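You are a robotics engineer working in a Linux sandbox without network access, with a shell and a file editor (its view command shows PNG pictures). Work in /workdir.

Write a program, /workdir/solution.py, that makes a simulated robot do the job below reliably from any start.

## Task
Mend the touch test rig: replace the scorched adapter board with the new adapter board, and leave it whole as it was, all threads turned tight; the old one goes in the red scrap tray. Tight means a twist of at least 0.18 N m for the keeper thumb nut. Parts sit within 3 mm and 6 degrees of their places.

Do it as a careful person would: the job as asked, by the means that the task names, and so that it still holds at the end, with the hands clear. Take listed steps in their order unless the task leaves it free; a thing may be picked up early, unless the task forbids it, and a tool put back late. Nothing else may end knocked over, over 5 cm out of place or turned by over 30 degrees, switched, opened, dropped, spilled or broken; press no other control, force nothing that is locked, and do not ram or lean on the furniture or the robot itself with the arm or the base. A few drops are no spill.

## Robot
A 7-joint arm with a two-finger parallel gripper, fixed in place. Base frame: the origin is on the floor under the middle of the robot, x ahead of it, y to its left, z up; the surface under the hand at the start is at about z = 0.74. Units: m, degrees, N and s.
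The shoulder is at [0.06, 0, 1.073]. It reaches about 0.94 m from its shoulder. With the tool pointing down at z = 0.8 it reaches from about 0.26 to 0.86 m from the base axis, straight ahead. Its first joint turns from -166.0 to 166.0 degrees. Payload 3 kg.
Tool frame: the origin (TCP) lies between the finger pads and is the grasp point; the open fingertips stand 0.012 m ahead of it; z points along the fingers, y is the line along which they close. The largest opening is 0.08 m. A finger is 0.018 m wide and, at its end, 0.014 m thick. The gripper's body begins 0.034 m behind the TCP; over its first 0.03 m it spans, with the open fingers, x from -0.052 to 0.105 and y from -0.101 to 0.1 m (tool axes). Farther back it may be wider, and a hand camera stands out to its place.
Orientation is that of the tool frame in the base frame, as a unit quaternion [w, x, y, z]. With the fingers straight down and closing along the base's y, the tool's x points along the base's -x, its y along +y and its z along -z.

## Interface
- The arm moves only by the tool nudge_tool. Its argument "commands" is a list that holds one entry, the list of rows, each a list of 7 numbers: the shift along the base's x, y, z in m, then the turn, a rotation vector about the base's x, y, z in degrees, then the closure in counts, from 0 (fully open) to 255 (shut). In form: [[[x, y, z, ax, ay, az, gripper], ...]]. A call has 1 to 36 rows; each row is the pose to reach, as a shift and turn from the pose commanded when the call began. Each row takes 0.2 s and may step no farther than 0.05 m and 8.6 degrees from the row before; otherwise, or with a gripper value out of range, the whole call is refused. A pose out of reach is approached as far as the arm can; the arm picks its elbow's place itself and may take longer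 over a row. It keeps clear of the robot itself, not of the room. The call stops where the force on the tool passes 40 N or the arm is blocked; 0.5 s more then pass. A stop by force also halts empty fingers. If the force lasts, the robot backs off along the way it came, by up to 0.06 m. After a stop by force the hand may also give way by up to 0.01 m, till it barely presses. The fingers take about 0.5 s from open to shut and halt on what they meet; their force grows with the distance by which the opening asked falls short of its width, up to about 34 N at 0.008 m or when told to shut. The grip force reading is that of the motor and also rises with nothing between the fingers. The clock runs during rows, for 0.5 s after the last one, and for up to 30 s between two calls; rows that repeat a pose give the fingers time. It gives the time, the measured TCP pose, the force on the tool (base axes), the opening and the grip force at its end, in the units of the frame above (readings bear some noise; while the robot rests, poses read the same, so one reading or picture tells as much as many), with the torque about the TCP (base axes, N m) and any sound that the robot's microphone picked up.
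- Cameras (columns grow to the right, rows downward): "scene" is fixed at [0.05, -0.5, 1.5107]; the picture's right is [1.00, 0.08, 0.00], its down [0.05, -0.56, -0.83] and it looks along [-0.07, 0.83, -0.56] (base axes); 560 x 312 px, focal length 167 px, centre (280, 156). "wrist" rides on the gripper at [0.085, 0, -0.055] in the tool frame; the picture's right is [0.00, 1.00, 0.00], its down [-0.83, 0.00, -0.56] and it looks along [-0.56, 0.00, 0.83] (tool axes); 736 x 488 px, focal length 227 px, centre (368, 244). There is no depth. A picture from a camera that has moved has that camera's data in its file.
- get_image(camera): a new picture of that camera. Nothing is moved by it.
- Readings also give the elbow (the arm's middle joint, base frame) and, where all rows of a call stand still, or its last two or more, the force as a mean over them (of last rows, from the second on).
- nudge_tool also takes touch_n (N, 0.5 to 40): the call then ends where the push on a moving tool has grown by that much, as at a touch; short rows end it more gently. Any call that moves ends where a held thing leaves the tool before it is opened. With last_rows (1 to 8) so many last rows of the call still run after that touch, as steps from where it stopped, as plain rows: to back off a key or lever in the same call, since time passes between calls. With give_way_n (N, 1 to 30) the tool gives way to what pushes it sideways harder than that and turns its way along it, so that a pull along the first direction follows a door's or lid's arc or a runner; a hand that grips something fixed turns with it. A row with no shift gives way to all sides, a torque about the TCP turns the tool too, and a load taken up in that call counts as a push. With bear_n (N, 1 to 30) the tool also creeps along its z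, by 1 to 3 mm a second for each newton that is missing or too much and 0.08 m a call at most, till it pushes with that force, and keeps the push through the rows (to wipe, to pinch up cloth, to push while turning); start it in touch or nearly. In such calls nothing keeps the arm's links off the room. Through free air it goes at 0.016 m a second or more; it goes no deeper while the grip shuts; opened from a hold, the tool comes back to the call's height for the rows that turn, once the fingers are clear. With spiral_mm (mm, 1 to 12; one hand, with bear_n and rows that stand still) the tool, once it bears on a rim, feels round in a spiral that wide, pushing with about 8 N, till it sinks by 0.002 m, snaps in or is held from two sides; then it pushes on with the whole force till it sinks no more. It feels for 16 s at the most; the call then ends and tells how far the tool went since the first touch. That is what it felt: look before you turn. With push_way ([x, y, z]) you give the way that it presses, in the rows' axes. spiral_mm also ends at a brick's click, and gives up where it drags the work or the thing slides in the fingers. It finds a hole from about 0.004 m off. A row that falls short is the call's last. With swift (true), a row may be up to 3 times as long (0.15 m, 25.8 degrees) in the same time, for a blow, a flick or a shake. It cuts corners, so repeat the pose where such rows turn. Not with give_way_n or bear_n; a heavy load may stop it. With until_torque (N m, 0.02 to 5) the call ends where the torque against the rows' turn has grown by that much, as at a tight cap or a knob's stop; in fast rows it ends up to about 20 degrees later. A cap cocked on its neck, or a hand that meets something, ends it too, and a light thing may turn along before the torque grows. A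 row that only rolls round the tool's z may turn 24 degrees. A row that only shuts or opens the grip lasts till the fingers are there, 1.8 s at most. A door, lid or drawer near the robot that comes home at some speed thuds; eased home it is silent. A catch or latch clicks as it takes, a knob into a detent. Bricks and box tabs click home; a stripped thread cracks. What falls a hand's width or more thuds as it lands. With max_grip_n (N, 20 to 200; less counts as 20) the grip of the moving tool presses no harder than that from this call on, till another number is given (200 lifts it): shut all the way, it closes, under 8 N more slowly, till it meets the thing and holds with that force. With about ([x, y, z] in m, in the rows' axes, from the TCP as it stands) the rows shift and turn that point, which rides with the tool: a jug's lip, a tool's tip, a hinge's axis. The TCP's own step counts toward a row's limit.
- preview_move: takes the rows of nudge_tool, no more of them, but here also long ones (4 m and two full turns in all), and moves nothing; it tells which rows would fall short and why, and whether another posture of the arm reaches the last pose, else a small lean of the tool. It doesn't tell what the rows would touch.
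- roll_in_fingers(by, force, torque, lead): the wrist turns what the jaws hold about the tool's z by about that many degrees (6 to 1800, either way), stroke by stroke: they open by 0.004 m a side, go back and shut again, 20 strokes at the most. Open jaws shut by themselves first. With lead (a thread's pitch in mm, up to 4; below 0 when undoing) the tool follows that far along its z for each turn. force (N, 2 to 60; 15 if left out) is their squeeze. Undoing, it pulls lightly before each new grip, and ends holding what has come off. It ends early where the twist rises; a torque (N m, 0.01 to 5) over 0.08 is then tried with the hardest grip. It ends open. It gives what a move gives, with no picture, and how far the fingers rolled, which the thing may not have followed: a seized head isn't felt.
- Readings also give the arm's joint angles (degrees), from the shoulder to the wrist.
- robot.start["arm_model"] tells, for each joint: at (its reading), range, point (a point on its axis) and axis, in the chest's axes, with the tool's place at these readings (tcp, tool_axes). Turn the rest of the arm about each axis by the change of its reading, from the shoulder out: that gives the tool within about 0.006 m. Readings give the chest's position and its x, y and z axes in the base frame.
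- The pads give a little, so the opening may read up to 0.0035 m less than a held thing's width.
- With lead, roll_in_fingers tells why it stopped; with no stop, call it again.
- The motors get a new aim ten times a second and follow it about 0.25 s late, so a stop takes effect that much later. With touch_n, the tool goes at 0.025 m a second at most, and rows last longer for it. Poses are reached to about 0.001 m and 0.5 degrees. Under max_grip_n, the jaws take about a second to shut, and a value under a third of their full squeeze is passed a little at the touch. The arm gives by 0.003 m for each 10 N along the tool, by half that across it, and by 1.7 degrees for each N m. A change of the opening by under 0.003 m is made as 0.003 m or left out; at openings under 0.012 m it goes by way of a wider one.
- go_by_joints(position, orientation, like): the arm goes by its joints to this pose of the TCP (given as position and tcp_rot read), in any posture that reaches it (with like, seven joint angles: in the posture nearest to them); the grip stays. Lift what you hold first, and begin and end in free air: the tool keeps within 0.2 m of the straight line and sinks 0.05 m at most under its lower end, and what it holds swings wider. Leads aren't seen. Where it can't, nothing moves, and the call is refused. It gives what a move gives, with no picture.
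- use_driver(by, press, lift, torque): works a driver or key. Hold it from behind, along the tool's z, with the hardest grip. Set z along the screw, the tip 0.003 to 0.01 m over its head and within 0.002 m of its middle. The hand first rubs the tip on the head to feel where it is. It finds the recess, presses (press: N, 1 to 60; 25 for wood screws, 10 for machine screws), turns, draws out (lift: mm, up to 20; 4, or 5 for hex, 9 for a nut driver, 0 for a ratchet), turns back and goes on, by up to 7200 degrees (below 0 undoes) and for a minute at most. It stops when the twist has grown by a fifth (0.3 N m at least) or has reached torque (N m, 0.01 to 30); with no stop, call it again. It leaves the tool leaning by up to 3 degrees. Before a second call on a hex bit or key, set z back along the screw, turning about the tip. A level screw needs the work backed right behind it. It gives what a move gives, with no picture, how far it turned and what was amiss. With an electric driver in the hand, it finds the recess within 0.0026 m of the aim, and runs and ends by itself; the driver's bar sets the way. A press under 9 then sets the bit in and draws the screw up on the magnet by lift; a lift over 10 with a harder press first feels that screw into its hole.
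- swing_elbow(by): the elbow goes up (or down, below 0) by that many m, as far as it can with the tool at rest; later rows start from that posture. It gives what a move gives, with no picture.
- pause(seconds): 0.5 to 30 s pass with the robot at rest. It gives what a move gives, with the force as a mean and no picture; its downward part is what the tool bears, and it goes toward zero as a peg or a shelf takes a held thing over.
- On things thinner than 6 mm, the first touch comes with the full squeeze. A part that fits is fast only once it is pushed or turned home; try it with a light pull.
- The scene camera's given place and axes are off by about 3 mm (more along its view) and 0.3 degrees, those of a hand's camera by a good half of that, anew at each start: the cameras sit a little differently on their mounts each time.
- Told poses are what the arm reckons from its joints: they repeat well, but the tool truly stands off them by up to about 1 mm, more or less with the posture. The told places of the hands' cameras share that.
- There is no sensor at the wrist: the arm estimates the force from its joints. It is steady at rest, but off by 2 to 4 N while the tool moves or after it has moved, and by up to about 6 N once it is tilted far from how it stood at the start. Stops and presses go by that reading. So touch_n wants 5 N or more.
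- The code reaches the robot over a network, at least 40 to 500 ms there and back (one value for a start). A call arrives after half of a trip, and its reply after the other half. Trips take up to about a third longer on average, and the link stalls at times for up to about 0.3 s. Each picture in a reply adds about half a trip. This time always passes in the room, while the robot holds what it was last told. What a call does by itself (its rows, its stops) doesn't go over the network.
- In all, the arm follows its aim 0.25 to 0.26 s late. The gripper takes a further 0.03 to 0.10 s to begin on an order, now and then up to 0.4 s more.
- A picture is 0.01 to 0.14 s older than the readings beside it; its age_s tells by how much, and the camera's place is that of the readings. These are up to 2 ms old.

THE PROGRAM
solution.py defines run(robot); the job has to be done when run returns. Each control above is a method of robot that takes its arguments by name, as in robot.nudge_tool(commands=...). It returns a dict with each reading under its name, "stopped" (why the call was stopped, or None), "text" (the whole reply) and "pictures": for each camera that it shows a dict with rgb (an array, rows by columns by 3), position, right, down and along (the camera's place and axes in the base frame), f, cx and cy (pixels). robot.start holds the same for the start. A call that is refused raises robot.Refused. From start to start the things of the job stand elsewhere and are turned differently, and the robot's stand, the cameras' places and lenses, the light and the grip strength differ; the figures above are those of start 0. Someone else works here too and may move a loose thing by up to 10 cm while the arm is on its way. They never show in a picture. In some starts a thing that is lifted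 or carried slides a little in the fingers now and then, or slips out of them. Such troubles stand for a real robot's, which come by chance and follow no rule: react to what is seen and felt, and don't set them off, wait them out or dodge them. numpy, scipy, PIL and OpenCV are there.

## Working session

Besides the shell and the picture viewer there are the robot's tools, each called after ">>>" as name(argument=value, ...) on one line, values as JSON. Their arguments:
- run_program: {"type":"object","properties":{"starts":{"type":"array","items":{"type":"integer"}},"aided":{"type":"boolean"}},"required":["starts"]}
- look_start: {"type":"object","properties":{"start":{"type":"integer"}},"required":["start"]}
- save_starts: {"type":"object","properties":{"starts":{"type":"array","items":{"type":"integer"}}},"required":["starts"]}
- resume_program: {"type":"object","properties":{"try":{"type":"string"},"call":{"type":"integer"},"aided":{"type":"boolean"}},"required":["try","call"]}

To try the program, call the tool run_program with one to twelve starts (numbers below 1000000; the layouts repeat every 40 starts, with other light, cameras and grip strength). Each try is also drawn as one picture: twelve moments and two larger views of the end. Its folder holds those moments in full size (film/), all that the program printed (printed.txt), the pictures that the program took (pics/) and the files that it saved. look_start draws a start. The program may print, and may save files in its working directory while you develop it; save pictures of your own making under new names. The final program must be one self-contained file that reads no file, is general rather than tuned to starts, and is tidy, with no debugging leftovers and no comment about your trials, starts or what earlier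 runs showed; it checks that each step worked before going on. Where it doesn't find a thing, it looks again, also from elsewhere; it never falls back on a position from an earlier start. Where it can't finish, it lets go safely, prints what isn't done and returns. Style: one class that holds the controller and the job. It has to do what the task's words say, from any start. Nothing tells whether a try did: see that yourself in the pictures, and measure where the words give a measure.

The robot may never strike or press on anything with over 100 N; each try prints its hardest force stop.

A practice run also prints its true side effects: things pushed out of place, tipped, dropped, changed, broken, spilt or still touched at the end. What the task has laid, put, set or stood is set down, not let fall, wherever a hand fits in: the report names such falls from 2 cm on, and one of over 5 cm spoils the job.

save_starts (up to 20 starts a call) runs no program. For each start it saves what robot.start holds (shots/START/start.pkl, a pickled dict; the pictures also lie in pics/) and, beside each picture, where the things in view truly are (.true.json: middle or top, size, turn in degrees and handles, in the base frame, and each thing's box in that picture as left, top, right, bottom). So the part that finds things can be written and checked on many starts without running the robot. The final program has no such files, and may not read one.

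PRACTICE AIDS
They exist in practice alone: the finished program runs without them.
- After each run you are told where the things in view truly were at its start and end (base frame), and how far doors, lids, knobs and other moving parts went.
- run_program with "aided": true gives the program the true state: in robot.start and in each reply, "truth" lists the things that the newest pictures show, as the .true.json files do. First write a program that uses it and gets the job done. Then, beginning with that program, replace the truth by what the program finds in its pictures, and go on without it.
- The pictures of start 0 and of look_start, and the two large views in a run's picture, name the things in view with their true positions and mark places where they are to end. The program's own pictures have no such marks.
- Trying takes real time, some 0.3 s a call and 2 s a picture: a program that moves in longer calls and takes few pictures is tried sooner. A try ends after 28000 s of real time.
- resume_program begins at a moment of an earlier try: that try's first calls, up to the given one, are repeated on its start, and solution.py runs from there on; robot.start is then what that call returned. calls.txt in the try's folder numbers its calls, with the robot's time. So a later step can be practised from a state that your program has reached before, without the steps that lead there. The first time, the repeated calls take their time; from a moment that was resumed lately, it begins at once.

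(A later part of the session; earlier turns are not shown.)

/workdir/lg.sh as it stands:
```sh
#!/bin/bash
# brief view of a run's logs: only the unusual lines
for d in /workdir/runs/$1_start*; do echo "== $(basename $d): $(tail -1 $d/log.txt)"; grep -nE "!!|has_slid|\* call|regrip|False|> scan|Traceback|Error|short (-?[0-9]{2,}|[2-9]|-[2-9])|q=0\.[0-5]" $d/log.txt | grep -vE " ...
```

```bash
cd /workdir; ./lg.sh 017 170 22
```

```text
== 017_start0: end t=516 real=351 calls=307
127:    nut_is_tight False (0.4 -24.4 34.3 y32.7 t0.1)
== 017_start10: end t=507 real=337 calls=309
25:    confirm guard False (-170.0 50.0 -36.0 y0.1 t0.0)
91:  > regrip  t=262
99:    !! regrip InterruptedError('the new board has to be taken anew')
== 017_start11: end t=482 real=315 calls=299
39:    has_slid True (-110.7 -109.7 2.6 y110.4 t0.1)
104:    q=0.00
105:  confirm keeper bar False (-29.8 -129.0 -36.0 y-0.2 t0.0)
106:  !! pick InterruptedError("the keeper bar isn't where it was")
== 017_start12: end t=689 real=437 calls=396
22:    has_slid True (-170.7 50.1 40.6 y-0.5 t0.3)
42:    has_slid True (-110.0 -110.1 3.6 y104.6 t0.4)
59:    * call 131 [] stopped in row 10: the held thing left the tool; the commanded pose is now the measured one
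60:    !! park InterruptedError('the keeper bar slipped out of the fingers')
150:    nut_is_tight False (-0.2 -23.5 29.2 y34.2 t0.2)
151:    nut_is_tight False (-0.0 -23.4 29.3 y35.3 t0.2)
167:  has_slid True (0.5 0.2 64.2 y-0.1 t0.7)
176:  !! install InterruptedError("the guard didn't snap in")
188:  has_slid True (0.9 0.2 63.1 y-0.1 t0.1)
191:  > regrip  t=592
193:      * call 352 [] stopped in row 9: the held thing left the tool; the commanded pose is now the measured one
194:      !! park InterruptedError('the guard slipped out of the fingers')
197:  sight guard False (-67.5 -147.2 14.3 y-0.2 t0.3)
198:  > scan guard t=598
200:    sight guard False None
202:    sight guard False None
204:    sight guard False None
206:    sight guard False None
208:    sight guard False None
212:  sight guard False (-393.1 -387.2 -33.9 y-81.6 t4.8)
213:  > scan guard t=628
215:    sight guard False None
== 017_start13: end t=688 real=469 calls=456
39:    has_slid True (-110.2 -110.2 3.8 y110.6 t0.3)
129:    nut_is_tight False (-0.3 -23.8 29.8 y40.6 t0.3)
130:    nut_is_tight False (-0.4 -23.7 29.2 y41.6 t0.1)
131:    nut_is_tight False (-0.5 -23.8 29.9 y40.8 t0.1)
132:    nut_is_tight False (-0.2 -23.3 28.9 y41.3 t0.2)
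133:    nut_is_tight False (-0.8 -24.2 29.9 y40.9 t0.3)
134:    nut_is_tight False (-0.1 -23.3 29.9 y41.3 t0.1)
135:    nut_is_tight False (-0.2 -23.7 29.9 y41.3 t0.0)
136:    nut_is_tight False (-0.3 -23.7 29.8 y41.0 t0.2)
137:    nut_is_tight False (-0.6 -23.9 29.0 y41.2 t0.1)
138:    nut_is_tight False (-0.5 -23.8 28.9 y40.9 t0.1)
139:    nut_is_tight False (-0.2 -23.6 29.0 y40.9 t0.3)
140:    nut_is_tight False (0.0 -23.3 29.6 y35.2 t0.2)
141:    nut_is_tight False (-0.5 -23.8 29.9 y35.0 t0.3)
142:    nut_is_tight False (-0.2 -23.4 29.0 y32.2 t0.2)
146:    !! screw_on RuntimeError("the thumb nut doesn't get tight")
== 017_start14: end t=574 real=356 calls=317
39:    has_slid True (-109.7 -109.7 5.0 y104.7 t0.3)
145:  has_slid True (-0.4 -0.6 64.5 y-0.0 t0.3)
148:  > regrip  t=522
154:        q=0.43
155:      confirm guard False (-70.0 -150.0 -36.0 y-0.6 t0.0)
156:    !! regrip InterruptedError('the guard has to be taken anew')
== 017_start15: end t=533 real=362 calls=363
92:  has_slid True (0.5 37.9 34.2 y0.2 t4.9)
95:  > regrip  t=255
103:    !! regrip InterruptedError('the new board has to be taken anew')
149:    nut_is_tight False (0.4 -23.4 28.7 y30.5 t0.2)
150:    nut_is_tight False (0.1 -23.8 28.4 y30.5 t0.2)
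151:    nut_is_tight False (0.4 -23.6 29.0 y30.3 t0.2)
== 017_start2: end t=656 real=474 calls=390
22:    has_slid True (-169.7 50.2 39.3 y-0.2 t0.3)
25:    feel short 2.0 off [1.1 0.3]
42:    has_slid True (-109.8 -109.6 2.4 y96.4 t0.2)
45:    feel short 5.4 off [-0.5 -0.3]
48:    feel short 5.2 off [ 0.2 -0.2]
51:    feel short 5.4 off [-0.1  0.1]
54:    feel short 5.2 off [0.2 0.2]
57:    feel short 5.1 off [ 0.1 -0.3]
60:    feel short 5.3 off [ 0.1 -0. ]
63:    feel short 5.3 off [ 0.3 -0.2]
66:    feel short 5.2 off [-0.5  0.3]
69:    feel short 5.2 off [0.4 0.1]
72:    feel short 5.4 off [-0.4 -0.4]
75:    feel short 5.2 off [0.4 0.3]
78:    feel short 5.2 off [-0.1 -0.2]
81:    feel short 5.1 off [ 0.3 -0.1]
84:    feel short 5.4 off [0.1 0.2]
87:    feel short 5.4 off [-0.6 -0.7]
90:    feel short 5.3 off [0.9 0.2]
93:    feel short 5.3 off [-0.2 -0.2]
96:    feel short 5.2 off [-0.1 -0.5]
99:    feel short 5.4 off [0.2 0.7]
== 017_start3: end t=515 real=358 calls=322
39:    has_slid True (-110.1 -110.0 3.6 y108.7 t0.1)
96:  feel short 2.4 off [-0.3  0.6]
123:    q=0.00
124:  confirm thumb nut False (-109.1 -109.8 -36.0 y108.7 t0.0)
125:  !! pick InterruptedError("the thumb nut isn't where it was")
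146:    nut_is_tight False (0.9 -23.4 31.1 y38.9 t0.4)
147:    nut_is_tight False (1.0 -23.3 30.9 y38.7 t0.4)
== 017_start5: end t=606 real=403 calls=314
39:    has_slid True (-109.8 -110.1 4.6 y104.4 t0.1)
93:  > regrip  t=313
101:    !! regrip InterruptedError('the new board has to be taken anew')
113:  has_slid True (-1.0 37.6 34.2 y-0.1 t0.5)
165:  has_slid True (-0.1 -0.2 64.2 y0.3 t0.0)
== 017_start7: end t=702 real=435 calls=387
22:    has_slid True (-170.8 49.9 41.4 y-0.4 t0.2)
42:    has_slid True (-110.5 -110.3 3.5 y111.8 t0.3)
94:  !! pick InterruptedError('the fingers missed the new board')
147:    nut_is_tight False (-0.1 -24.2 29.9 y42.2 t0.0)
148:    nut_is_tight False (0.0 -23.9 29.4 y41.9 t0.3)
164:  has_slid True (-0.6 0.3 64.3 y-0.0 t0.1)
173:  !! install InterruptedError("the guard didn't snap in")
191:  !! install InterruptedError("the guard didn't snap in")
209:  !! install InterruptedError("the guard didn't snap in")
== 017_start9: end t=564 real=377 calls=339
91:  > regrip  t=274
99:    !! regrip InterruptedError('the new board has to be taken anew')
111:  has_slid True (0.2 37.6 35.2 y0.0 t5.2)
114:  > regrip  t=300
122:    !! regrip InterruptedError('the new board has to be taken anew')
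168:    nut_is_tight False (-0.1 -23.7 31.0 y22.0 t0.2)
169:    nut_is_tight False (-0.1 -23.7 30.2 y22.1 t0.3)
```

```bash
cd /workdir; cut -c1-200 runs/017_start12/log.txt | sed -n '12,72p;140,200p'
```

```text
    q=0.96
  confirm guard True (0.0 -0.1 0.0 y-0.1 t0.0)
  feel short -0.1 off [-0.3  0.6]
  [pic 7] 
  see_hold (0.0 0.0 0.0 r[-0.1  0.   0.1]) q=0.99
  * call 18 ['heard: pop'] None
  held (-0.3 0.0 51.1 r[0.  0.2 0. ]) 0.0354
  > park  t=31
    [pic 8]  guard(-172, 50, 10, 0, 0)
    see_hold (0.3 0.1 -6.3 r[-0.1 -6.9  0.1]) q=0.90
    has_slid True (-170.7 50.1 40.6 y-0.5 t0.3)
    [pic 9]  guard(-175, 50, 16, -1, 7)
    see_hold (-0.1 0.1 0.2 r[-0.1  0.4  0.1]) q=0.93
    feel short 1.9 off [-0.2  0.4]
    [pic 10]  guard(-171, 50, -11, 0, 0)
      q=0.96
    confirm guard True (-170.3 50.0 -36.0 y-0.4 t0.0)
> take_off thumb nut t=44
  plan_grip (0.0 0.0 14.5 r[0. 0. 0.]) 0.026
  [pic 11] 
    q=0.92
  confirm thumb nut True (-0.2 -24.0 15.0 y-0.0 t0.0)
  feel short -0.7 off [ 0.4 -0.1]
  [pic 12]  carton(314, -345, 15, 1, 0)
  see_hold (0.3 0.3 -0.0 r[ 0.1 -1.1 -0. ]) q=0.94
  > unscrew  t=54
  held (0.4 0.0 14.1 r[0. 0. 0.]) 0.0246
  > park  t=205
    [pic 13]  nut(-110, -111, -5, 150, 2)
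    see_hold (1.1 0.5 -2.3 r[ 0.1  0.9 -0. ]) q=0.94
    has_slid True (-110.0 -110.1 3.6 y104.6 t0.4)
    [pic 14]  nut(-110, -112, -3, 151, 1)
    see_hold (0.7 0.4 -0.4 r[ 0.1 -1.5 -0. ]) q=0.93
    feel short -0.4 off [-0.5  0.1]
    [pic 15]  nut(-110, -112, -29, 151, 0)
      q=0.91
    confirm thumb nut True (-109.0 -111.7 -36.0 y104.6 t0.0)
> take_off keeper bar t=216
  plan_grip (0.0 0.0 14.0 r[ 0.  0. 90.]) 0.02
  [pic 16] 
    q=0.87
  confirm keeper bar True (-0.2 -23.3 6.0 y0.0 t0.0)
  feel short 0.4 off [-0.2 -0.2]
  [pic 17]  bar(0, -23, 10, 0, 0)
  see_hold (0.9 0.4 -0.2 r[ 0.1  0.  -0.1]) q=0.90
  held (-0.0 -0.2 13.8 r[ 0. -0. 90.]) 0.0197
  > park  t=228
    * call 131 [] stopped in row 10: the held thing left the tool; the commanded pose is now the measured one
    !! park InterruptedError('the keeper bar slipped out of the fingers')
> take_off keeper bar t=231
  [pic 18]  bar(-30, -131, -32, 1, 0)
  sight keeper bar True (-25.1 -132.6 -41.0 y-0.1 t11.7)
  [pic 19] 
  sight keeper bar True (-25.0 -128.7 -41.1 y0.0 t11.7)
    q=0.79
  survey keeper bar None (-27.9 -130.7 -36.0 y0.3 t5.6)
  plan_grip (0.0 0.0 15.7 r[ 6.3  6.3 89.8]) 0.02
  [pic 20] 
    q=0.84
  confirm keeper bar True (-27.8 -130.6 -36.0 y0.6 t5.6)
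  feel short 0.5 off [0.3 0.2]
    q=0.91
  confirm thumb nut True (-108.8 -112.0 -36.0 y104.6 t0.0)
  feel short -0.3 off [-0.1  1. ]
  [pic 39]  nut(-110, -112, -28, 151, 0)
  see_hold (1.3 0.4 0.0 r[ 0. -1.  0.]) q=0.91
  held (-0.1 0.0 14.3 r[ 0.  -0.2  0. ]) 0.0246
  [pic 40]  nut(-1, -24, 42, 151, 0)
  see_hold (2.5 0.5 -0.8 r[-0.  -0.7  0. ]) q=0.88
  feel short -0.7 off [-0.1  0.7]
  > screw_on  t=375
    nut_is_tight False (-0.2 -23.5 29.2 y34.2 t0.2)
    nut_is_tight False (-0.0 -23.4 29.3 y35.3 t0.2)
    nut_is_tight True (-0.5 -23.7 29.3 y23.2 t0.1)
  [pic 41]  nut(-1, -23, 22, 103, 0)
    q=0.93
  confirm thumb nut True (-0.3 -23.9 15.0 y104.2 t0.0)
> install guard t=540
  plan_grip (0.0 0.0 51.0 r[0. 0. 0.]) 0.036
  [pic 42] 
    q=0.96
  confirm guard True (-170.1 50.2 -36.0 y-0.4 t0.0)
  feel short -0.1 off [ 0.4 -0.5]
  [pic 43]  guard(-172, 50, -10, 0, 0)
  see_hold (-3.0 -0.0 2.7 r[ 0.1 -2.9 -0. ]) q=0.93
  held (0.5 0.0 50.9 r[0.  0.4 0. ]) 0.0354
  [pic 44]  guard(-1, 1, 39, 0, 0)
  see_hold (-0.6 -0.0 1.0 r[ 0.1  3.3 -0.1]) q=0.98
  has_slid True (0.5 0.2 64.2 y-0.1 t0.7)
  [pic 45]  guard(-1, 0, 40, 0, 6)
  see_hold (-2.7 -0.0 2.9 r[ 0.  -2.8 -0. ]) q=0.98
  feel short -0.2 off [ 0.4 -0.2]
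  press False (-1.1 -0.2 53.6 y-0.3 t6.2)
  press False (-2.3 -0.6 54.4 y-0.2 t5.9)
  [pic 46]  guard(-1, 1, 27, 0, 0)
    q=0.97
  confirm guard True (-0.9 0.3 1.7 y0.2 t0.0)
  !! install InterruptedError("the guard didn't snap in")
> install guard t=577
  plan_grip (0.0 0.0 51.0 r[0. 0. 0.]) 0.036
  [pic 47] 
    q=0.96
  confirm guard True (-0.8 0.3 1.7 y-0.0 t0.0)
  feel short -0.4 off [0.3 0.1]
  [pic 48] 
  see_hold (-2.5 -0.0 2.2 r[ 0.  -2.9 -0. ]) q=0.97
  held (0.3 0.0 50.6 r[0.  0.1 0. ]) 0.0354
  [pic 49]  guard(0, 1, 38, 0, 0)
  see_hold (-0.2 -0.0 0.6 r[ 0.1  3.7 -0. ]) q=0.98
  has_slid True (0.9 0.2 63.1 y-0.1 t0.1)
  [pic 50]  guard(0, 1, 40, 0, 6)
  see_hold (-2.3 -0.0 2.4 r[ 0.  -2.8  0. ]) q=0.98
  > regrip  t=592
    > park  t=592
      * call 352 [] stopped in row 9: the held thing left the tool; the commanded pose is now the measured one
      !! park InterruptedError('the guard slipped out of the fingers')
> install guard t=595
  [pic 51]  guard(58, -127, -11, 5, 148)
  sight guard False (-67.5 -147.2 14.3 y-0.2 t0.3)
  > scan guard t=598
    [pic 52] 
    sight guard False None
```

```bash
cd /workdir; for s in 0 2 3 5 7 9 10 11 12 13 14 15; do echo "== $s"; grep -E "see_hold|^> |\[pic [0-9]+\]  .*(guard|nut|bar|new|scorched)\(" runs/017_start$s/log.txt | grep -B1 -E "see_hold" | grep -E "see_hold" | sed -E 's/ *see_hold //' | tr -s ' ' | tr '\n' ';' | cut -c1-900; echo; done
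```

```text
== 0
(-0.3 -0.0 0.7 r[ 0. -1.1 -0. ]) q=0.96;(-0.2 0.0 0.7 r[ 0. -1. -0.]) q=1.00;(0.7 0.0 -0.2 r[-0. -0.7 0. ]) q=0.95;(1.6 0.0 -0.7 r[-0.1 -0.6 0. ]) q=0.89;(-0.5 0.0 0.2 r[-0.1 0.1 0.2]) q=0.91;(-0.2 0.1 0.0 r[-0.1 0.1 0.3]) q=0.92;(-0.6 0.1 0.4 r[0.1 0.2 0.1]) q=0.77;(-0.2 0.0 0.2 r[0.1 0.2 0.1]) q=0.77;(-0.8 0.1 0.5 r[0.2 0.1 0.3]) q=0.88;(-0.9 0.1 0.7 r[0.3 0.2 0.4]) q=0.90;(-0.3 0.1 0.0 r[ 0. -0. 0.1]) q=0.84;(-0.6 0.1 0.2 r[-0. 0.3 0.1]) q=0.94;(-0.3 0.0 0.5 r[-0. -0.4 0. ]) q=0.92;(0.1 0.0 0.2 r[-0. 0.1 0. ]) q=0.91;(-1.0 0.0 1.2 r[ 0. -2.2 -0. ]) q=0.81;(-0.2 -0.0 0.6 r[ 0. -0.4 -0. ]) q=0.94;

== 2
(-3.0 0.0 2.9 r[-0. -3.6 0. ]) q=0.91;(-0.4 0.0 1.2 r[-0.1 5.2 0.1]) q=0.99;(-2.6 0.0 3.2 r[-0.1 -3.4 0. ]) q=0.98;(0.7 -0.2 -0.1 r[-0. -0.7 0. ]) q=0.95;(0.9 -0.3 6.7 r[-0. -0.3 -0. ]) q=0.96;(0.3 -0.2 0.1 r[-0. -0.5 0. ]) q=0.96;(0.3 -0.2 0.2 r[-0. -0.4 0. ]) q=0.96;(0.2 -0.2 0.4 r[-0. -1.5 0. ]) q=0.97;(0.6 -0.2 0.0 r[ 0. -0.5 0. ]) q=0.97;(0.6 -0.2 0.1 r[-0.1 -1.4 0. ]) q=0.96;(0.6 -0.2 -0.0 r[ 0. -0.6 0. ]) q=0.97;(0.7 -0.2 -0.1 r[ 0. -0.7 0. ]) q=0.97;(0.5 -0.2 0.0 r[-0. -0.5 0. ]) q=0.96;(0.6 -0.2 0.1 r[-0. -1.4 0. ]) q=0.96;(1.1 -0.2 -0.3 r[-0. -0.9 0. ]) q=0.98;(0.9 -0.2 -0.2 r[ 0. -0.8 0. ]) q=0.97;(1.1 -0.2 -0.3 r[-0. -0.8 0. ]) q=0.98;(0.4 -0.2 0.1 r[-0. -1.4 0. ]) q=0.96;(1.0 -0.2 -0.2 r[ 0. -0.7 0. ]) q=0.98;(0.9 -0.2 -0.2 r[-0. -0.7 0. ]) q=0.98;(1.0 -0.2 -0.2 r[-0. -0.8 0. ]) q=0.98;(0.2 -0.2 0.1 r[-0. -0.3 0. ]) q=0.95;(0.8 -0.3 -0.1 r[-0.1 -1. 0. ]) q=0.95;(-0.1 -0.3 0.

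== 3
(-0.3 -0.0 0.2 r[-0.1 -0.5 0.1]) q=0.97;(-0.3 -0.0 0.2 r[-0.1 -0.4 0.1]) q=0.98;(0.8 0.4 -0.5 r[ 0. -1.1 -0. ]) q=0.95;(2.3 0.5 0.1 r[ 0.1 -1.5 0. ]) q=0.93;(0.8 0.4 -0.5 r[ 0.1 -1.1 0. ]) q=0.93;(0.8 0.4 -0.6 r[ 0.1 -0.1 -0.1]) q=0.91;(0.9 0.6 -0.7 r[ 0.1 -0.1 -0. ]) q=0.93;(-0.5 0.5 0.2 r[ 0.2 -0. -0.1]) q=0.76;(-0.4 0.5 0.2 r[ 0.1 0.1 -0.1]) q=0.79;(-0.0 0.4 0.7 r[-0.5 0.2 0.4]) q=0.82;(-0.2 0.6 0.7 r[-0.8 0.1 0.6]) q=0.91;(-0.2 0.6 0.6 r[-0.7 0. 0.4]) q=0.88;(0.3 0.5 -0.3 r[ 0.1 -0. 0. ]) q=0.80;(0.6 0.6 -0.6 r[0.1 0.2 0.3]) q=0.94;(0.7 0.4 -0.3 r[ 0.1 -1.3 0. ]) q=0.92;(0.9 0.5 -0.5 r[ 0.1 -1.2 0. ]) q=0.90;(-1.4 0.0 1.0 r[ 0.2 -2. -0.2]) q=0.89;(-0.5 0.0 0.4 r[ 0.3 -0.2 -0.2]) q=0.98;

== 5
(0.5 0.0 -0.1 r[-0.2 0.6 0.1]) q=0.95;(0.6 0.0 -0.1 r[-0.3 0.7 0.2]) q=0.99;(0.7 -0.0 0.1 r[-0. -0.6 0. ]) q=0.95;(1.8 -0.1 -1.4 r[-0. -0.8 0. ]) q=0.89;(0.9 -0.0 -0.2 r[-0. -0.8 0. ]) q=0.89;(0.7 0.0 0.3 r[-0. 0.3 0.1]) q=0.87;(1.4 0.1 -0.2 r[-0. -0.1 0.3]) q=0.92;(-0.3 0.1 0.5 r[-0. 0.3 0.2]) q=0.73;(0.1 -0.1 0.2 r[-0. 0.3 0.1]) q=0.77;(0.3 -0.1 0.0 r[-0. -0.5 0. ]) q=0.69;(0.6 -0.1 -0.3 r[ 0. -0.4 0. ]) q=0.86;(-0.6 0.1 0.3 r[ 0.2 -0.2 0.2]) q=0.85;(-1.0 0.1 -2.8 r[ 0.3 -0.1 0.3]) q=0.85;(-0.7 0.1 0.3 r[ 0.2 -0.2 0.3]) q=0.86;(0.5 0.1 0.1 r[ 0. -0.1 0.1]) q=0.89;(0.8 0.1 -0.2 r[0. 0. 0.2]) q=0.93;(0.6 -0.0 0.2 r[-0. -0.8 0. ]) q=0.90;(1.7 -0.1 -0.5 r[-0. -0.4 -0. ]) q=0.85;(-1.8 -0.0 1.8 r[ 0.1 -2.5 -0.1]) q=0.84;(-0.1 0.0 0.6 r[ 0.1 1.4 -0.1]) q=0.97;(-1.6 0.0 1.8 r[ 0.1 -2.3 -0.1]) q=0.95;

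== 7
(-2.9 0.0 2.0 r[-0.2 -3. 0.1]) q=0.97;(-1.0 -0.0 0.8 r[-0.1 1. 0.1]) q=0.98;(-2.6 -0.0 2.0 r[-0.1 -2.5 0.1]) q=0.99;(0.4 -0.3 -0.6 r[-0. -1.2 0. ]) q=0.95;(1.4 -0.4 3.6 r[-0. -1.5 -0. ]) q=0.95;(-0.2 -0.3 -0.2 r[-0. -0.6 -0. ]) q=0.96;(-0.1 -0.2 -0.6 r[-0.1 -0.4 0. ]) q=0.91;(0.4 -0.2 -0.8 r[-0.2 -0.3 0. ]) q=0.94;(-1.1 -0.3 0.3 r[ 0. -0.1 0. ]) q=0.71;(-0.8 -0.4 0.2 r[ 0. -0. -0.]) q=0.77;(-0.7 -0.3 0.3 r[-0.1 -0.3 -0.1]) q=0.81;(-0.9 -0.3 0.4 r[ 0.1 -0.4 -0.1]) q=0.81;(0.3 -0.3 -0.6 r[-0.1 0.1 -0.1]) q=0.77;(0.3 -0.4 -0.7 r[-0.1 -0. -0.2]) q=0.95;(0.1 -0.3 -0.7 r[-0. -0.8 0. ]) q=0.94;(0.1 -0.4 -0.6 r[-0. -0.5 0. ]) q=0.90;(-2.6 -0.0 2.1 r[ 0.1 -3.3 -0.1]) q=0.85;(-0.6 -0.0 0.8 r[ 0.2 1.6 -0.1]) q=0.96;(-2.3 -0.0 2.0 r[ 0.1 -2.6 -0.1]) q=0.98;(-2.2 0.0 2.1 r[-0.1 -3.1 0.1]) q=0.98;(-2.0 -0.0 1.9 r[-0.1 -2.8 0.1]) q=0.97;(-2.3 -0.0 1.8 r[ 0.1 -3. -0.1]) q=0.98;(-2.5 -0.0 2.0 r[ 0.3 -3.3

== 9
(-0.3 -0.0 0.2 r[ 0.1 -0.6 -0. ]) q=0.95;(0.0 -0.0 0.0 r[ 0.1 0.1 -0. ]) q=0.98;(0.9 -0.2 -0.4 r[-0. -1.1 0. ]) q=0.95;(0.7 -0.2 -0.8 r[-0. -0.7 -0. ]) q=0.93;(1.4 -0.1 -0.5 r[-0. 0.1 0. ]) q=0.90;(1.5 -0.1 -0.6 r[-0.1 0.1 0. ]) q=0.92;(-0.1 -0.1 0.2 r[-0.1 0.1 0.1]) q=0.76;(0.2 -0.2 -0.1 r[-0.1 0. 0. ]) q=0.78;(1.8 -0.1 -0.3 r[-0.3 1.1 0. ]) q=0.83;(0.7 -0.1 -0.1 r[-0.1 0.1 0.2]) q=0.85;(2.0 -0.1 -0.1 r[-0.2 1.1 -0.1]) q=0.77;(0.3 -0.0 0.4 r[ 0. -0.1 0.2]) q=0.90;(1.8 -0.2 0.1 r[-0. 1. 0.1]) q=0.90;(2.0 -0.2 0.0 r[-0. 1. -0.]) q=0.89;(-0.1 -0.1 0.4 r[ 0.2 -0.1 -0. ]) q=0.89;(-0.5 -0.1 0.6 r[ 0.3 -0.1 0.1]) q=0.90;(1.0 -0.1 -0.2 r[-0.1 -0.4 0.1]) q=0.93;(1.2 -0.1 -0.4 r[-0.1 -0.2 0. ]) q=0.93;(0.9 -0.2 -0.3 r[ 0. -1. -0.]) q=0.92;(1.4 -0.3 -0.6 r[ 0.1 -0.3 -0. ]) q=0.87;(0.5 -0.0 -0.3 r[ 0.1 1.1 -0.1]) q=0.79;(0.1 -0.0 -0.1 r[ 0.2 0.4 -0.1]) q=0.96;

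== 10
(0.6 -0.0 -0.1 r[ 0. 0.7 -0. ]) q=0.98;(0.8 -0.0 -0.2 r[ 0.1 1. -0. ]) q=0.98;(0.3 0.1 -0.3 r[-0. -1. 0.]) q=0.96;(1.2 0.1 -1.5 r[-0.1 -1.4 0. ]) q=0.85;(0.1 0.0 -0.4 r[ 0. -0. -0.1]) q=0.90;(0.4 0.1 -0.6 r[ 0. -0.1 0. ]) q=0.93;(-0.2 0.1 0.2 r[-0. 0.2 0.3]) q=0.72;(0.1 0.0 0.1 r[0.1 0.2 0.2]) q=0.76;(-1.6 0.0 1.5 r[ 0.1 0.8 -0. ]) q=0.82;(-1.9 0.0 1.8 r[ 0.2 1. -0.1]) q=0.79;(-0.8 0.1 0.5 r[0. 0.1 0.1]) q=0.78;(-1.2 0.2 0.8 r[0.1 0.1 0.2]) q=0.88;(0.9 0.2 -0.5 r[ 0. -0.3 0. ]) q=0.75;(0.8 0.2 -0.4 r[ 0. -0.1 0.1]) q=0.93;(0.3 0.0 0.0 r[-0. -0.6 -0. ]) q=0.88;(1.1 0.1 -0.5 r[-0. -0.5 -0. ]) q=0.85;(-3.2 -0.0 2.6 r[-0.1 -3. 0.1]) q=0.91;(-2.4 -0.0 1.9 r[-0.1 -1.9 0.1]) q=0.96;

== 11
(-1.2 -0.0 1.0 r[-0. -1.8 0. ]) q=0.94;(-1.0 0.0 0.8 r[-0.1 -1.6 0. ]) q=0.99;(-0.0 0.0 0.0 r[ 0. -0.9 -0. ]) q=0.96;(1.3 0.1 0.4 r[ 0. -1.1 0. ]) q=0.90;(0.2 0.0 -0.2 r[-0. -1.1 0. ]) q=0.91;(0.4 0.1 0.5 r[-0. 0.3 0.1]) q=0.91;(1.0 0.2 0.1 r[-0.1 0.1 0.1]) q=0.90;(-0.8 0.1 0.6 r[ 0.1 -0.1 0.3]) q=0.76;(-0.6 0.1 0.4 r[0. 0.1 0.3]) q=0.77;(-0.7 0.1 1.0 r[ 0.1 -0.3 0. ]) q=0.86;(-0.9 0.1 1.2 r[ 0.2 -0.3 0.1]) q=0.90;(0.8 0.1 0.0 r[ 0.1 0.1 -0.1]) q=0.91;(0.8 0.2 -0.1 r[ 0.1 0.4 -0.1]) q=0.94;(1.1 0.1 0.2 r[-0. -1. -0.]) q=0.91;(1.7 0.1 -0.2 r[-0. -0.9 0. ]) q=0.91;(-0.5 -0.0 0.6 r[ 0.2 -1.1 -0.1]) q=0.94;(-1.1 0.0 1.0 r[ 0.2 -1.8 -0.1]) q=0.98;

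== 12
(0.0 0.0 0.0 r[-0.1 0. 0.1]) q=0.99;(0.3 0.1 -6.3 r[-0.1 -6.9 0.1]) q=0.90;(-0.1 0.1 0.2 r[-0.1 0.4 0.1]) q=0.93;(0.3 0.3 -0.0 r[ 0.1 -1.1 -0. ]) q=0.94;(1.1 0.5 -2.3 r[ 0.1 0.9 -0. ]) q=0.94;(0.7 0.4 -0.4 r[ 0.1 -1.5 -0. ]) q=0.93;(0.9 0.4 -0.2 r[ 0.1 0. -0.1]) q=0.90;(0.7 0.6 0.3 r[ 0.1 -0.5 -0.1]) q=0.80;(1.3 0.7 -0.4 r[ 0. -1. -0.1]) q=0.89;(0.1 0.4 0.3 r[-0. -0.1 0.2]) q=0.72;(0.2 0.4 0.1 r[-0.1 -0.1 0.2]) q=0.75;(0.3 0.3 0.3 r[-0. -1.3 0. ]) q=0.80;(0.1 0.5 0.6 r[-0. -1.2 0.1]) q=0.88;(1.4 0.5 -0.1 r[ 0.1 -0.5 0.1]) q=0.79;(1.4 0.6 -0.2 r[ 0.1 -0. 0.2]) q=0.93;(1.3 0.4 0.0 r[ 0. -1. 0.]) q=0.91;(2.5 0.5 -0.8 r[-0. -0.7 0. ]) q=0.88;(-3.0 -0.0 2.7 r[ 0.1 -2.9 -0. ]) q=0.93;(-0.6 -0.0 1.0 r[ 0.1 3.3 -0.1]) q=0.98;(-2.7 -0.0 2.9 r[ 0. -2.8 -0. ]) q=0.98;(-2.5 -0.0 2.2 r[ 0. -2.9 -0. ]) q=0.97;(-0.2 -0.0 0.6 r[ 0.1 3.7 -0. ]) q=0.98;(-2.3 -0.0 2.4 r[ 0. -2.8 0. ]) q=0.98;

== 13
(-0.4 -0.0 0.8 r[ 0.2 -1.4 -0.1]) q=0.93;(0.4 -0.0 0.3 r[ 0.2 0.3 -0.1]) q=0.98;(0.6 -0.4 0.1 r[-0. -0.6 0. ]) q=0.95;(1.2 -0.5 -1.1 r[-0.1 -0.6 -0. ]) q=0.90;(0.6 -0.4 0.0 r[-0. -0.6 -0. ]) q=0.90;(1.5 -0.4 -0.1 r[-0.1 0.2 0.5]) q=0.87;(2.1 -0.4 -0.5 r[-0.2 0. 0.7]) q=0.94;(-0.8 -0.4 0.6 r[-0.3 0.2 0. ]) q=0.73;(-0.5 -0.5 0.3 r[-0.4 0.2 -0. ]) q=0.79;(-0.6 -0.3 0.1 r[ 0.1 -0.7 0.2]) q=0.87;(-0.7 -0.4 0.2 r[ 0.3 -0.6 0.2]) q=0.82;(1.6 -0.4 -0.2 r[-0.1 -0.1 0.2]) q=0.86;(1.8 -0.4 -0.4 r[-0.1 0.2 0.2]) q=0.94;(1.4 -0.4 -0.1 r[-0.1 -0.3 -0. ]) q=0.88;(2.0 -0.5 -0.5 r[-0.1 -0.6 -0. ]) q=0.88;

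== 14
(-0.3 0.0 1.1 r[-0.1 -1.6 0. ]) q=0.95;(0.6 0.0 0.4 r[-0.1 0.6 0.1]) q=0.99;(1.0 -0.0 -0.1 r[-0. -1.1 -0. ]) q=0.95;(1.3 -0.0 -1.2 r[ 0. -0.5 -0. ]) q=0.93;(1.0 -0.0 -0.2 r[ 0. -1.1 -0. ]) q=0.93;(1.7 -0.0 -0.7 r[-0. -0.4 -0. ]) q=0.89;(2.3 -0.0 -1.0 r[-0.1 -0.5 -0. ]) q=0.89;(0.1 0.1 0.0 r[-0.2 -0. 0. ]) q=0.76;(0.5 0.0 -0.1 r[-0.2 -0. -0.1]) q=0.75;(0.4 0.0 -0.1 r[-0.1 0.2 0.2]) q=0.65;(-0.1 0.1 0.3 r[ 0.2 -0.1 0.2]) q=0.87;(2.6 -0.0 -0.5 r[ 0. -0.1 -0.1]) q=0.79;(3.0 -0.0 -1.0 r[-0. -0.2 -0.1]) q=0.93;(1.1 -0.0 0.1 r[ 0. -0.6 0. ]) q=0.92;(1.1 -0.0 0.1 r[ 0. 0.6 -0. ]) q=0.85;(-10.4 0.0 7.6 r[ 0. -16.2 -0. ]) q=0.79;(-4.8 0.0 0.6 r[ 0. -26.3 -0. ]) q=0.81;(-12.7 0.0 3.6 r[ 0. -16.1 -0.1]) q=0.84;(-12.7 0.0 3.6 r[ 0. -16.1 -0. ]) q=0.96;(0.3 0.0 0.7 r[-0.1 -0.8 0.1]) q=0.96;(0.5 0.0 0.6 r[-0.2 -0.5 0.1]) q=0.80;

== 15
(-0.0 0.0 0.2 r[-0.1 -0.3 0. ]) q=0.98;(0.0 -0.0 0.2 r[-0.1 -0.3 0. ]) q=1.00;(0.4 0.0 -0.3 r[-0. -0.6 -0. ]) q=0.95;(1.9 0.1 -1.3 r[-0. -1.3 0. ]) q=0.84;(0.4 0.1 -0.0 r[-0.1 0.1 0.2]) q=0.91;(0.9 0.1 -0.3 r[-0.1 -0.2 0.2]) q=0.81;(-0.5 0.1 0.6 r[-0.3 0.2 0.4]) q=0.72;(-0.2 0.1 0.3 r[-0.5 0.4 0.4]) q=0.74;(1.0 -0.1 -0.1 r[-0.2 0.8 -0.3]) q=0.74;(-0.8 0.2 0.5 r[-0. -0.4 -0.1]) q=0.85;(0.8 -0.0 0.1 r[-0.1 0.8 -0.1]) q=0.86;(0.9 -0.1 -0.1 r[-0.2 0.7 -0.1]) q=0.84;(-0.8 0.1 0.5 r[-0.1 -0.4 0.1]) q=0.79;(-1.1 0.2 0.7 r[-0.1 -0.1 0.2]) q=0.84;(0.9 0.2 -0.2 r[ 0. -0.1 -0.1]) q=0.77;(0.6 0.2 -0.1 r[ 0. 0.1 -0.1]) q=0.93;(0.6 0.1 -0.2 r[ 0. -1. -0.]) q=0.88;(1.2 0.1 -0.6 r[ 0. -0.6 0. ]) q=0.86;(0.5 0.0 -0.1 r[-0.1 0.7 0. ]) q=0.94;(-0.0 -0.0 0.3 r[ 0.1 -0.3 -0. ]) q=0.92;
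```

```bash
cd /workdir; cut -c1-200 runs/017_start2/log.txt | sed -n '17,48p'; echo ......; cut -c1-200 runs/017_start3/log.txt | sed -n '36,45p;118,134p';  echo ......; cut -c1-200 runs/017_start11/log.txt | sed -n '100,114p'
```

```text
  * call 17 ['heard: pop'] None
  held (0.1 0.0 50.5 r[0.  0.1 0. ]) 0.0352
  > park  t=28
    [pic 8]  guard(-169, 51, 14, 0, 0)
    see_hold (-0.4 0.0 1.2 r[-0.1  5.2  0.1]) q=0.99
    has_slid True (-169.7 50.2 39.3 y-0.2 t0.3)
    [pic 9]  guard(-168, 51, 16, 0, 9)
    see_hold (-2.6 0.0 3.2 r[-0.1 -3.4  0. ]) q=0.98
    feel short 2.0 off [1.1 0.3]
    [pic 10]  guard(-172, 51, -11, -1, 0)
      q=0.96
    confirm guard True (-171.9 49.8 -36.0 y-0.9 t0.0)
> take_off thumb nut t=41
  plan_grip (0.0 0.0 14.5 r[0. 0. 0.]) 0.026
  [pic 11] 
    q=0.93
  confirm thumb nut True (-0.4 -24.1 15.0 y0.0 t0.0)
  feel short -0.8 off [ 0.5 -0.3]
  [pic 12] 
  see_hold (0.7 -0.2 -0.1 r[-0.  -0.7  0. ]) q=0.95
  > unscrew  t=51
  held (0.7 0.0 13.8 r[ 0. -0.  0.]) 0.0252
  > park  t=182
    [pic 13]  bar(1, -23, 10, -1, 0) nut(-110, -109, 3, 2, 0)
    see_hold (0.9 -0.3 6.7 r[-0.  -0.3 -0. ]) q=0.96
    has_slid True (-109.8 -109.6 2.4 y96.4 t0.2)
    [pic 14]  nut(-110, -109, -4, 2, 0)
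    see_hold (0.3 -0.2 0.1 r[-0.  -0.5  0. ]) q=0.96
    feel short 5.4 off [-0.5 -0.3]
    [pic 15]  nut(-111, -148, -4, 1, 0)
    see_hold (0.3 -0.2 0.2 r[-0.  -0.4  0. ]) q=0.96
    feel short 5.2 off [ 0.2 -0.2]
......
  > park  t=186
    [pic 12]  nut(-111, -109, -3, 155, 0)
    see_hold (2.3 0.5 0.1 r[ 0.1 -1.5  0. ]) q=0.93
    has_slid True (-110.1 -110.0 3.6 y108.7 t0.1)
    [pic 13]  nut(-110, -111, -3, 155, 0)
    see_hold (0.8 0.4 -0.5 r[ 0.1 -1.1  0. ]) q=0.93
    feel short -0.0 off [ 0.1 -0.3]
    [pic 14]  nut(-110, -111, -29, 155, 0)
      q=0.92
    confirm thumb nut True (-109.1 -109.8 -36.0 y108.7 t0.0)
    q=0.92
  confirm keeper bar True (0.3 -23.8 6.0 y0.2 t0.0)
> install thumb nut t=313
  plan_grip (0.0 0.0 14.5 r[0. 0. 0.]) 0.026
  [pic 34]  nut(-42, -125, -29, 160, 0)
    q=0.00
  confirm thumb nut False (-109.1 -109.8 -36.0 y108.7 t0.0)
  !! pick InterruptedError("the thumb nut isn't where it was")
> install thumb nut t=316
  [pic 35] 
  sight thumb nut True (-39.7 -125.0 -36.7 y108.7 t0.7)
  [pic 36]  carton(314, -345, 15, 1, 0)
  sight thumb nut True (-40.2 -124.5 -36.7 y108.7 t0.7)
    q=0.88
    q=0.88
  survey thumb nut None (-40.5 -124.9 -36.0 y109.8 t0.0)
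  plan_grip (0.0 0.0 14.5 r[0. 0. 0.]) 0.026
......
  confirm new board True (0.7 20.2 0.0 y-0.3 t0.0)
> install keeper bar t=270
  plan_grip (0.0 0.0 14.0 r[ 0.  0. 90.]) 0.02
  [pic 29]  bar(-110, -170, -32, 31, 0) carton(315, -344, 15, 1, 0)
    q=0.00
  confirm keeper bar False (-29.8 -129.0 -36.0 y-0.2 t0.0)
  !! pick InterruptedError("the keeper bar isn't where it was")
> install keeper bar t=274
  [pic 30] 
  sight keeper bar True (-111.5 -175.8 -43.6 y33.0 t6.0)
  [pic 31] 
  sight keeper bar True (-109.8 -170.1 -36.0 y30.4 t0.0)
    q=0.78
    q=0.77
  survey keeper bar None (-110.2 -170.1 -35.6 y30.4 t0.0)
```

```bash
cd /workdir; cut -c1-200 runs/017_start12/log.txt | sed -n '200,260p' | grep -E "pic|!!" ; ls runs/017_start12 runs/017_start12/film | head -30 | tr '\n' ' '; sed -n '345,356p' runs/017_start12/rows.txt | cut -c1-220;  grep -n "^35[0-3] " runs/017_start12/rows.txt | cut -c1-250; grep -n "^1\(29\|3[0-2]\) " runs/017_start12/rows.txt | cut -c1-250
```

```text
    [pic 53] 
    [pic 54] 
    [pic 55] 
    [pic 56] 
    [pic 57] 
  [pic 58] 
    [pic 59] 
    [pic 60] 
    [pic 61] 
    [pic 62] 
  [pic 63] 
  [pic 64] 
    [pic 65] 
    [pic 66] 
    [pic 67] 
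    [pic 68] 
    [pic 69] 
    [pic 70] 
  [pic 71] 
  !! survey RuntimeError("it isn't clear how the guard lies")
runs/017_start12: calls.txt film film.png log.txt pics printed.txt rows.txt shot_001.pkl shot_002.pkl shot_003.pkl shot_004.pkl shot_005.pkl shot_006.pkl shot_007.pkl shot_008.pkl shot_009.pkl shot_010.pkl shot_011.pkl shot_012.pkl shot_013.pkl shot_014.pkl shot_015.pkl shot_016.pkl shot_017.pkl shot_018.pkl shot_019.pkl shot_020.pkl shot_021.pkl shot_022.pkl 301:350 591.9 2 {} [0.515, 0.565, 0.8415] [-1.2, -1.8, -0.1] [0.29, -0.01, 0.06] 0.0354 36.1 13.7  
302:352 594.7 13 {} [0.5716, 0.4125, 0.8425] [-0.4, -0.8, 0.3] [-0.18, 0.19, 0.09] 0.0 25.5 0.2 stopped in row 9: the held thing left the tool; the commanded pose is now the measured one 
303:353 597.6 11 {} [0.5842, 0.4234, 0.8908] [-1.9, -2.7, -0.7] [0.4, -0.04, -0.16] 0.0 24.8 32.3  
113:130 228.2 10 {} [0.5326, 0.5485, 0.8233] [-2.0, -0.1, -3.1] [0.13, 0.02, -0.2] 0.0197 36.1 -72.3  
114:131 230.7 10 {} [0.5876, 0.4522, 0.7783] [-1.3, -0.6, 0.7] [0.05, 0.21, -0.04] 0.0 28.0 -79.2 stopped in row 10: the held thing left the tool; the commanded pose is now the measured one 
115:132 235.7 21 {} [0.5988, 0.4616, 0.8647] [0.0, -1.9, -1.9] [0.24, 0.08, -0.09] 0.0 27.8 31.8  
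```

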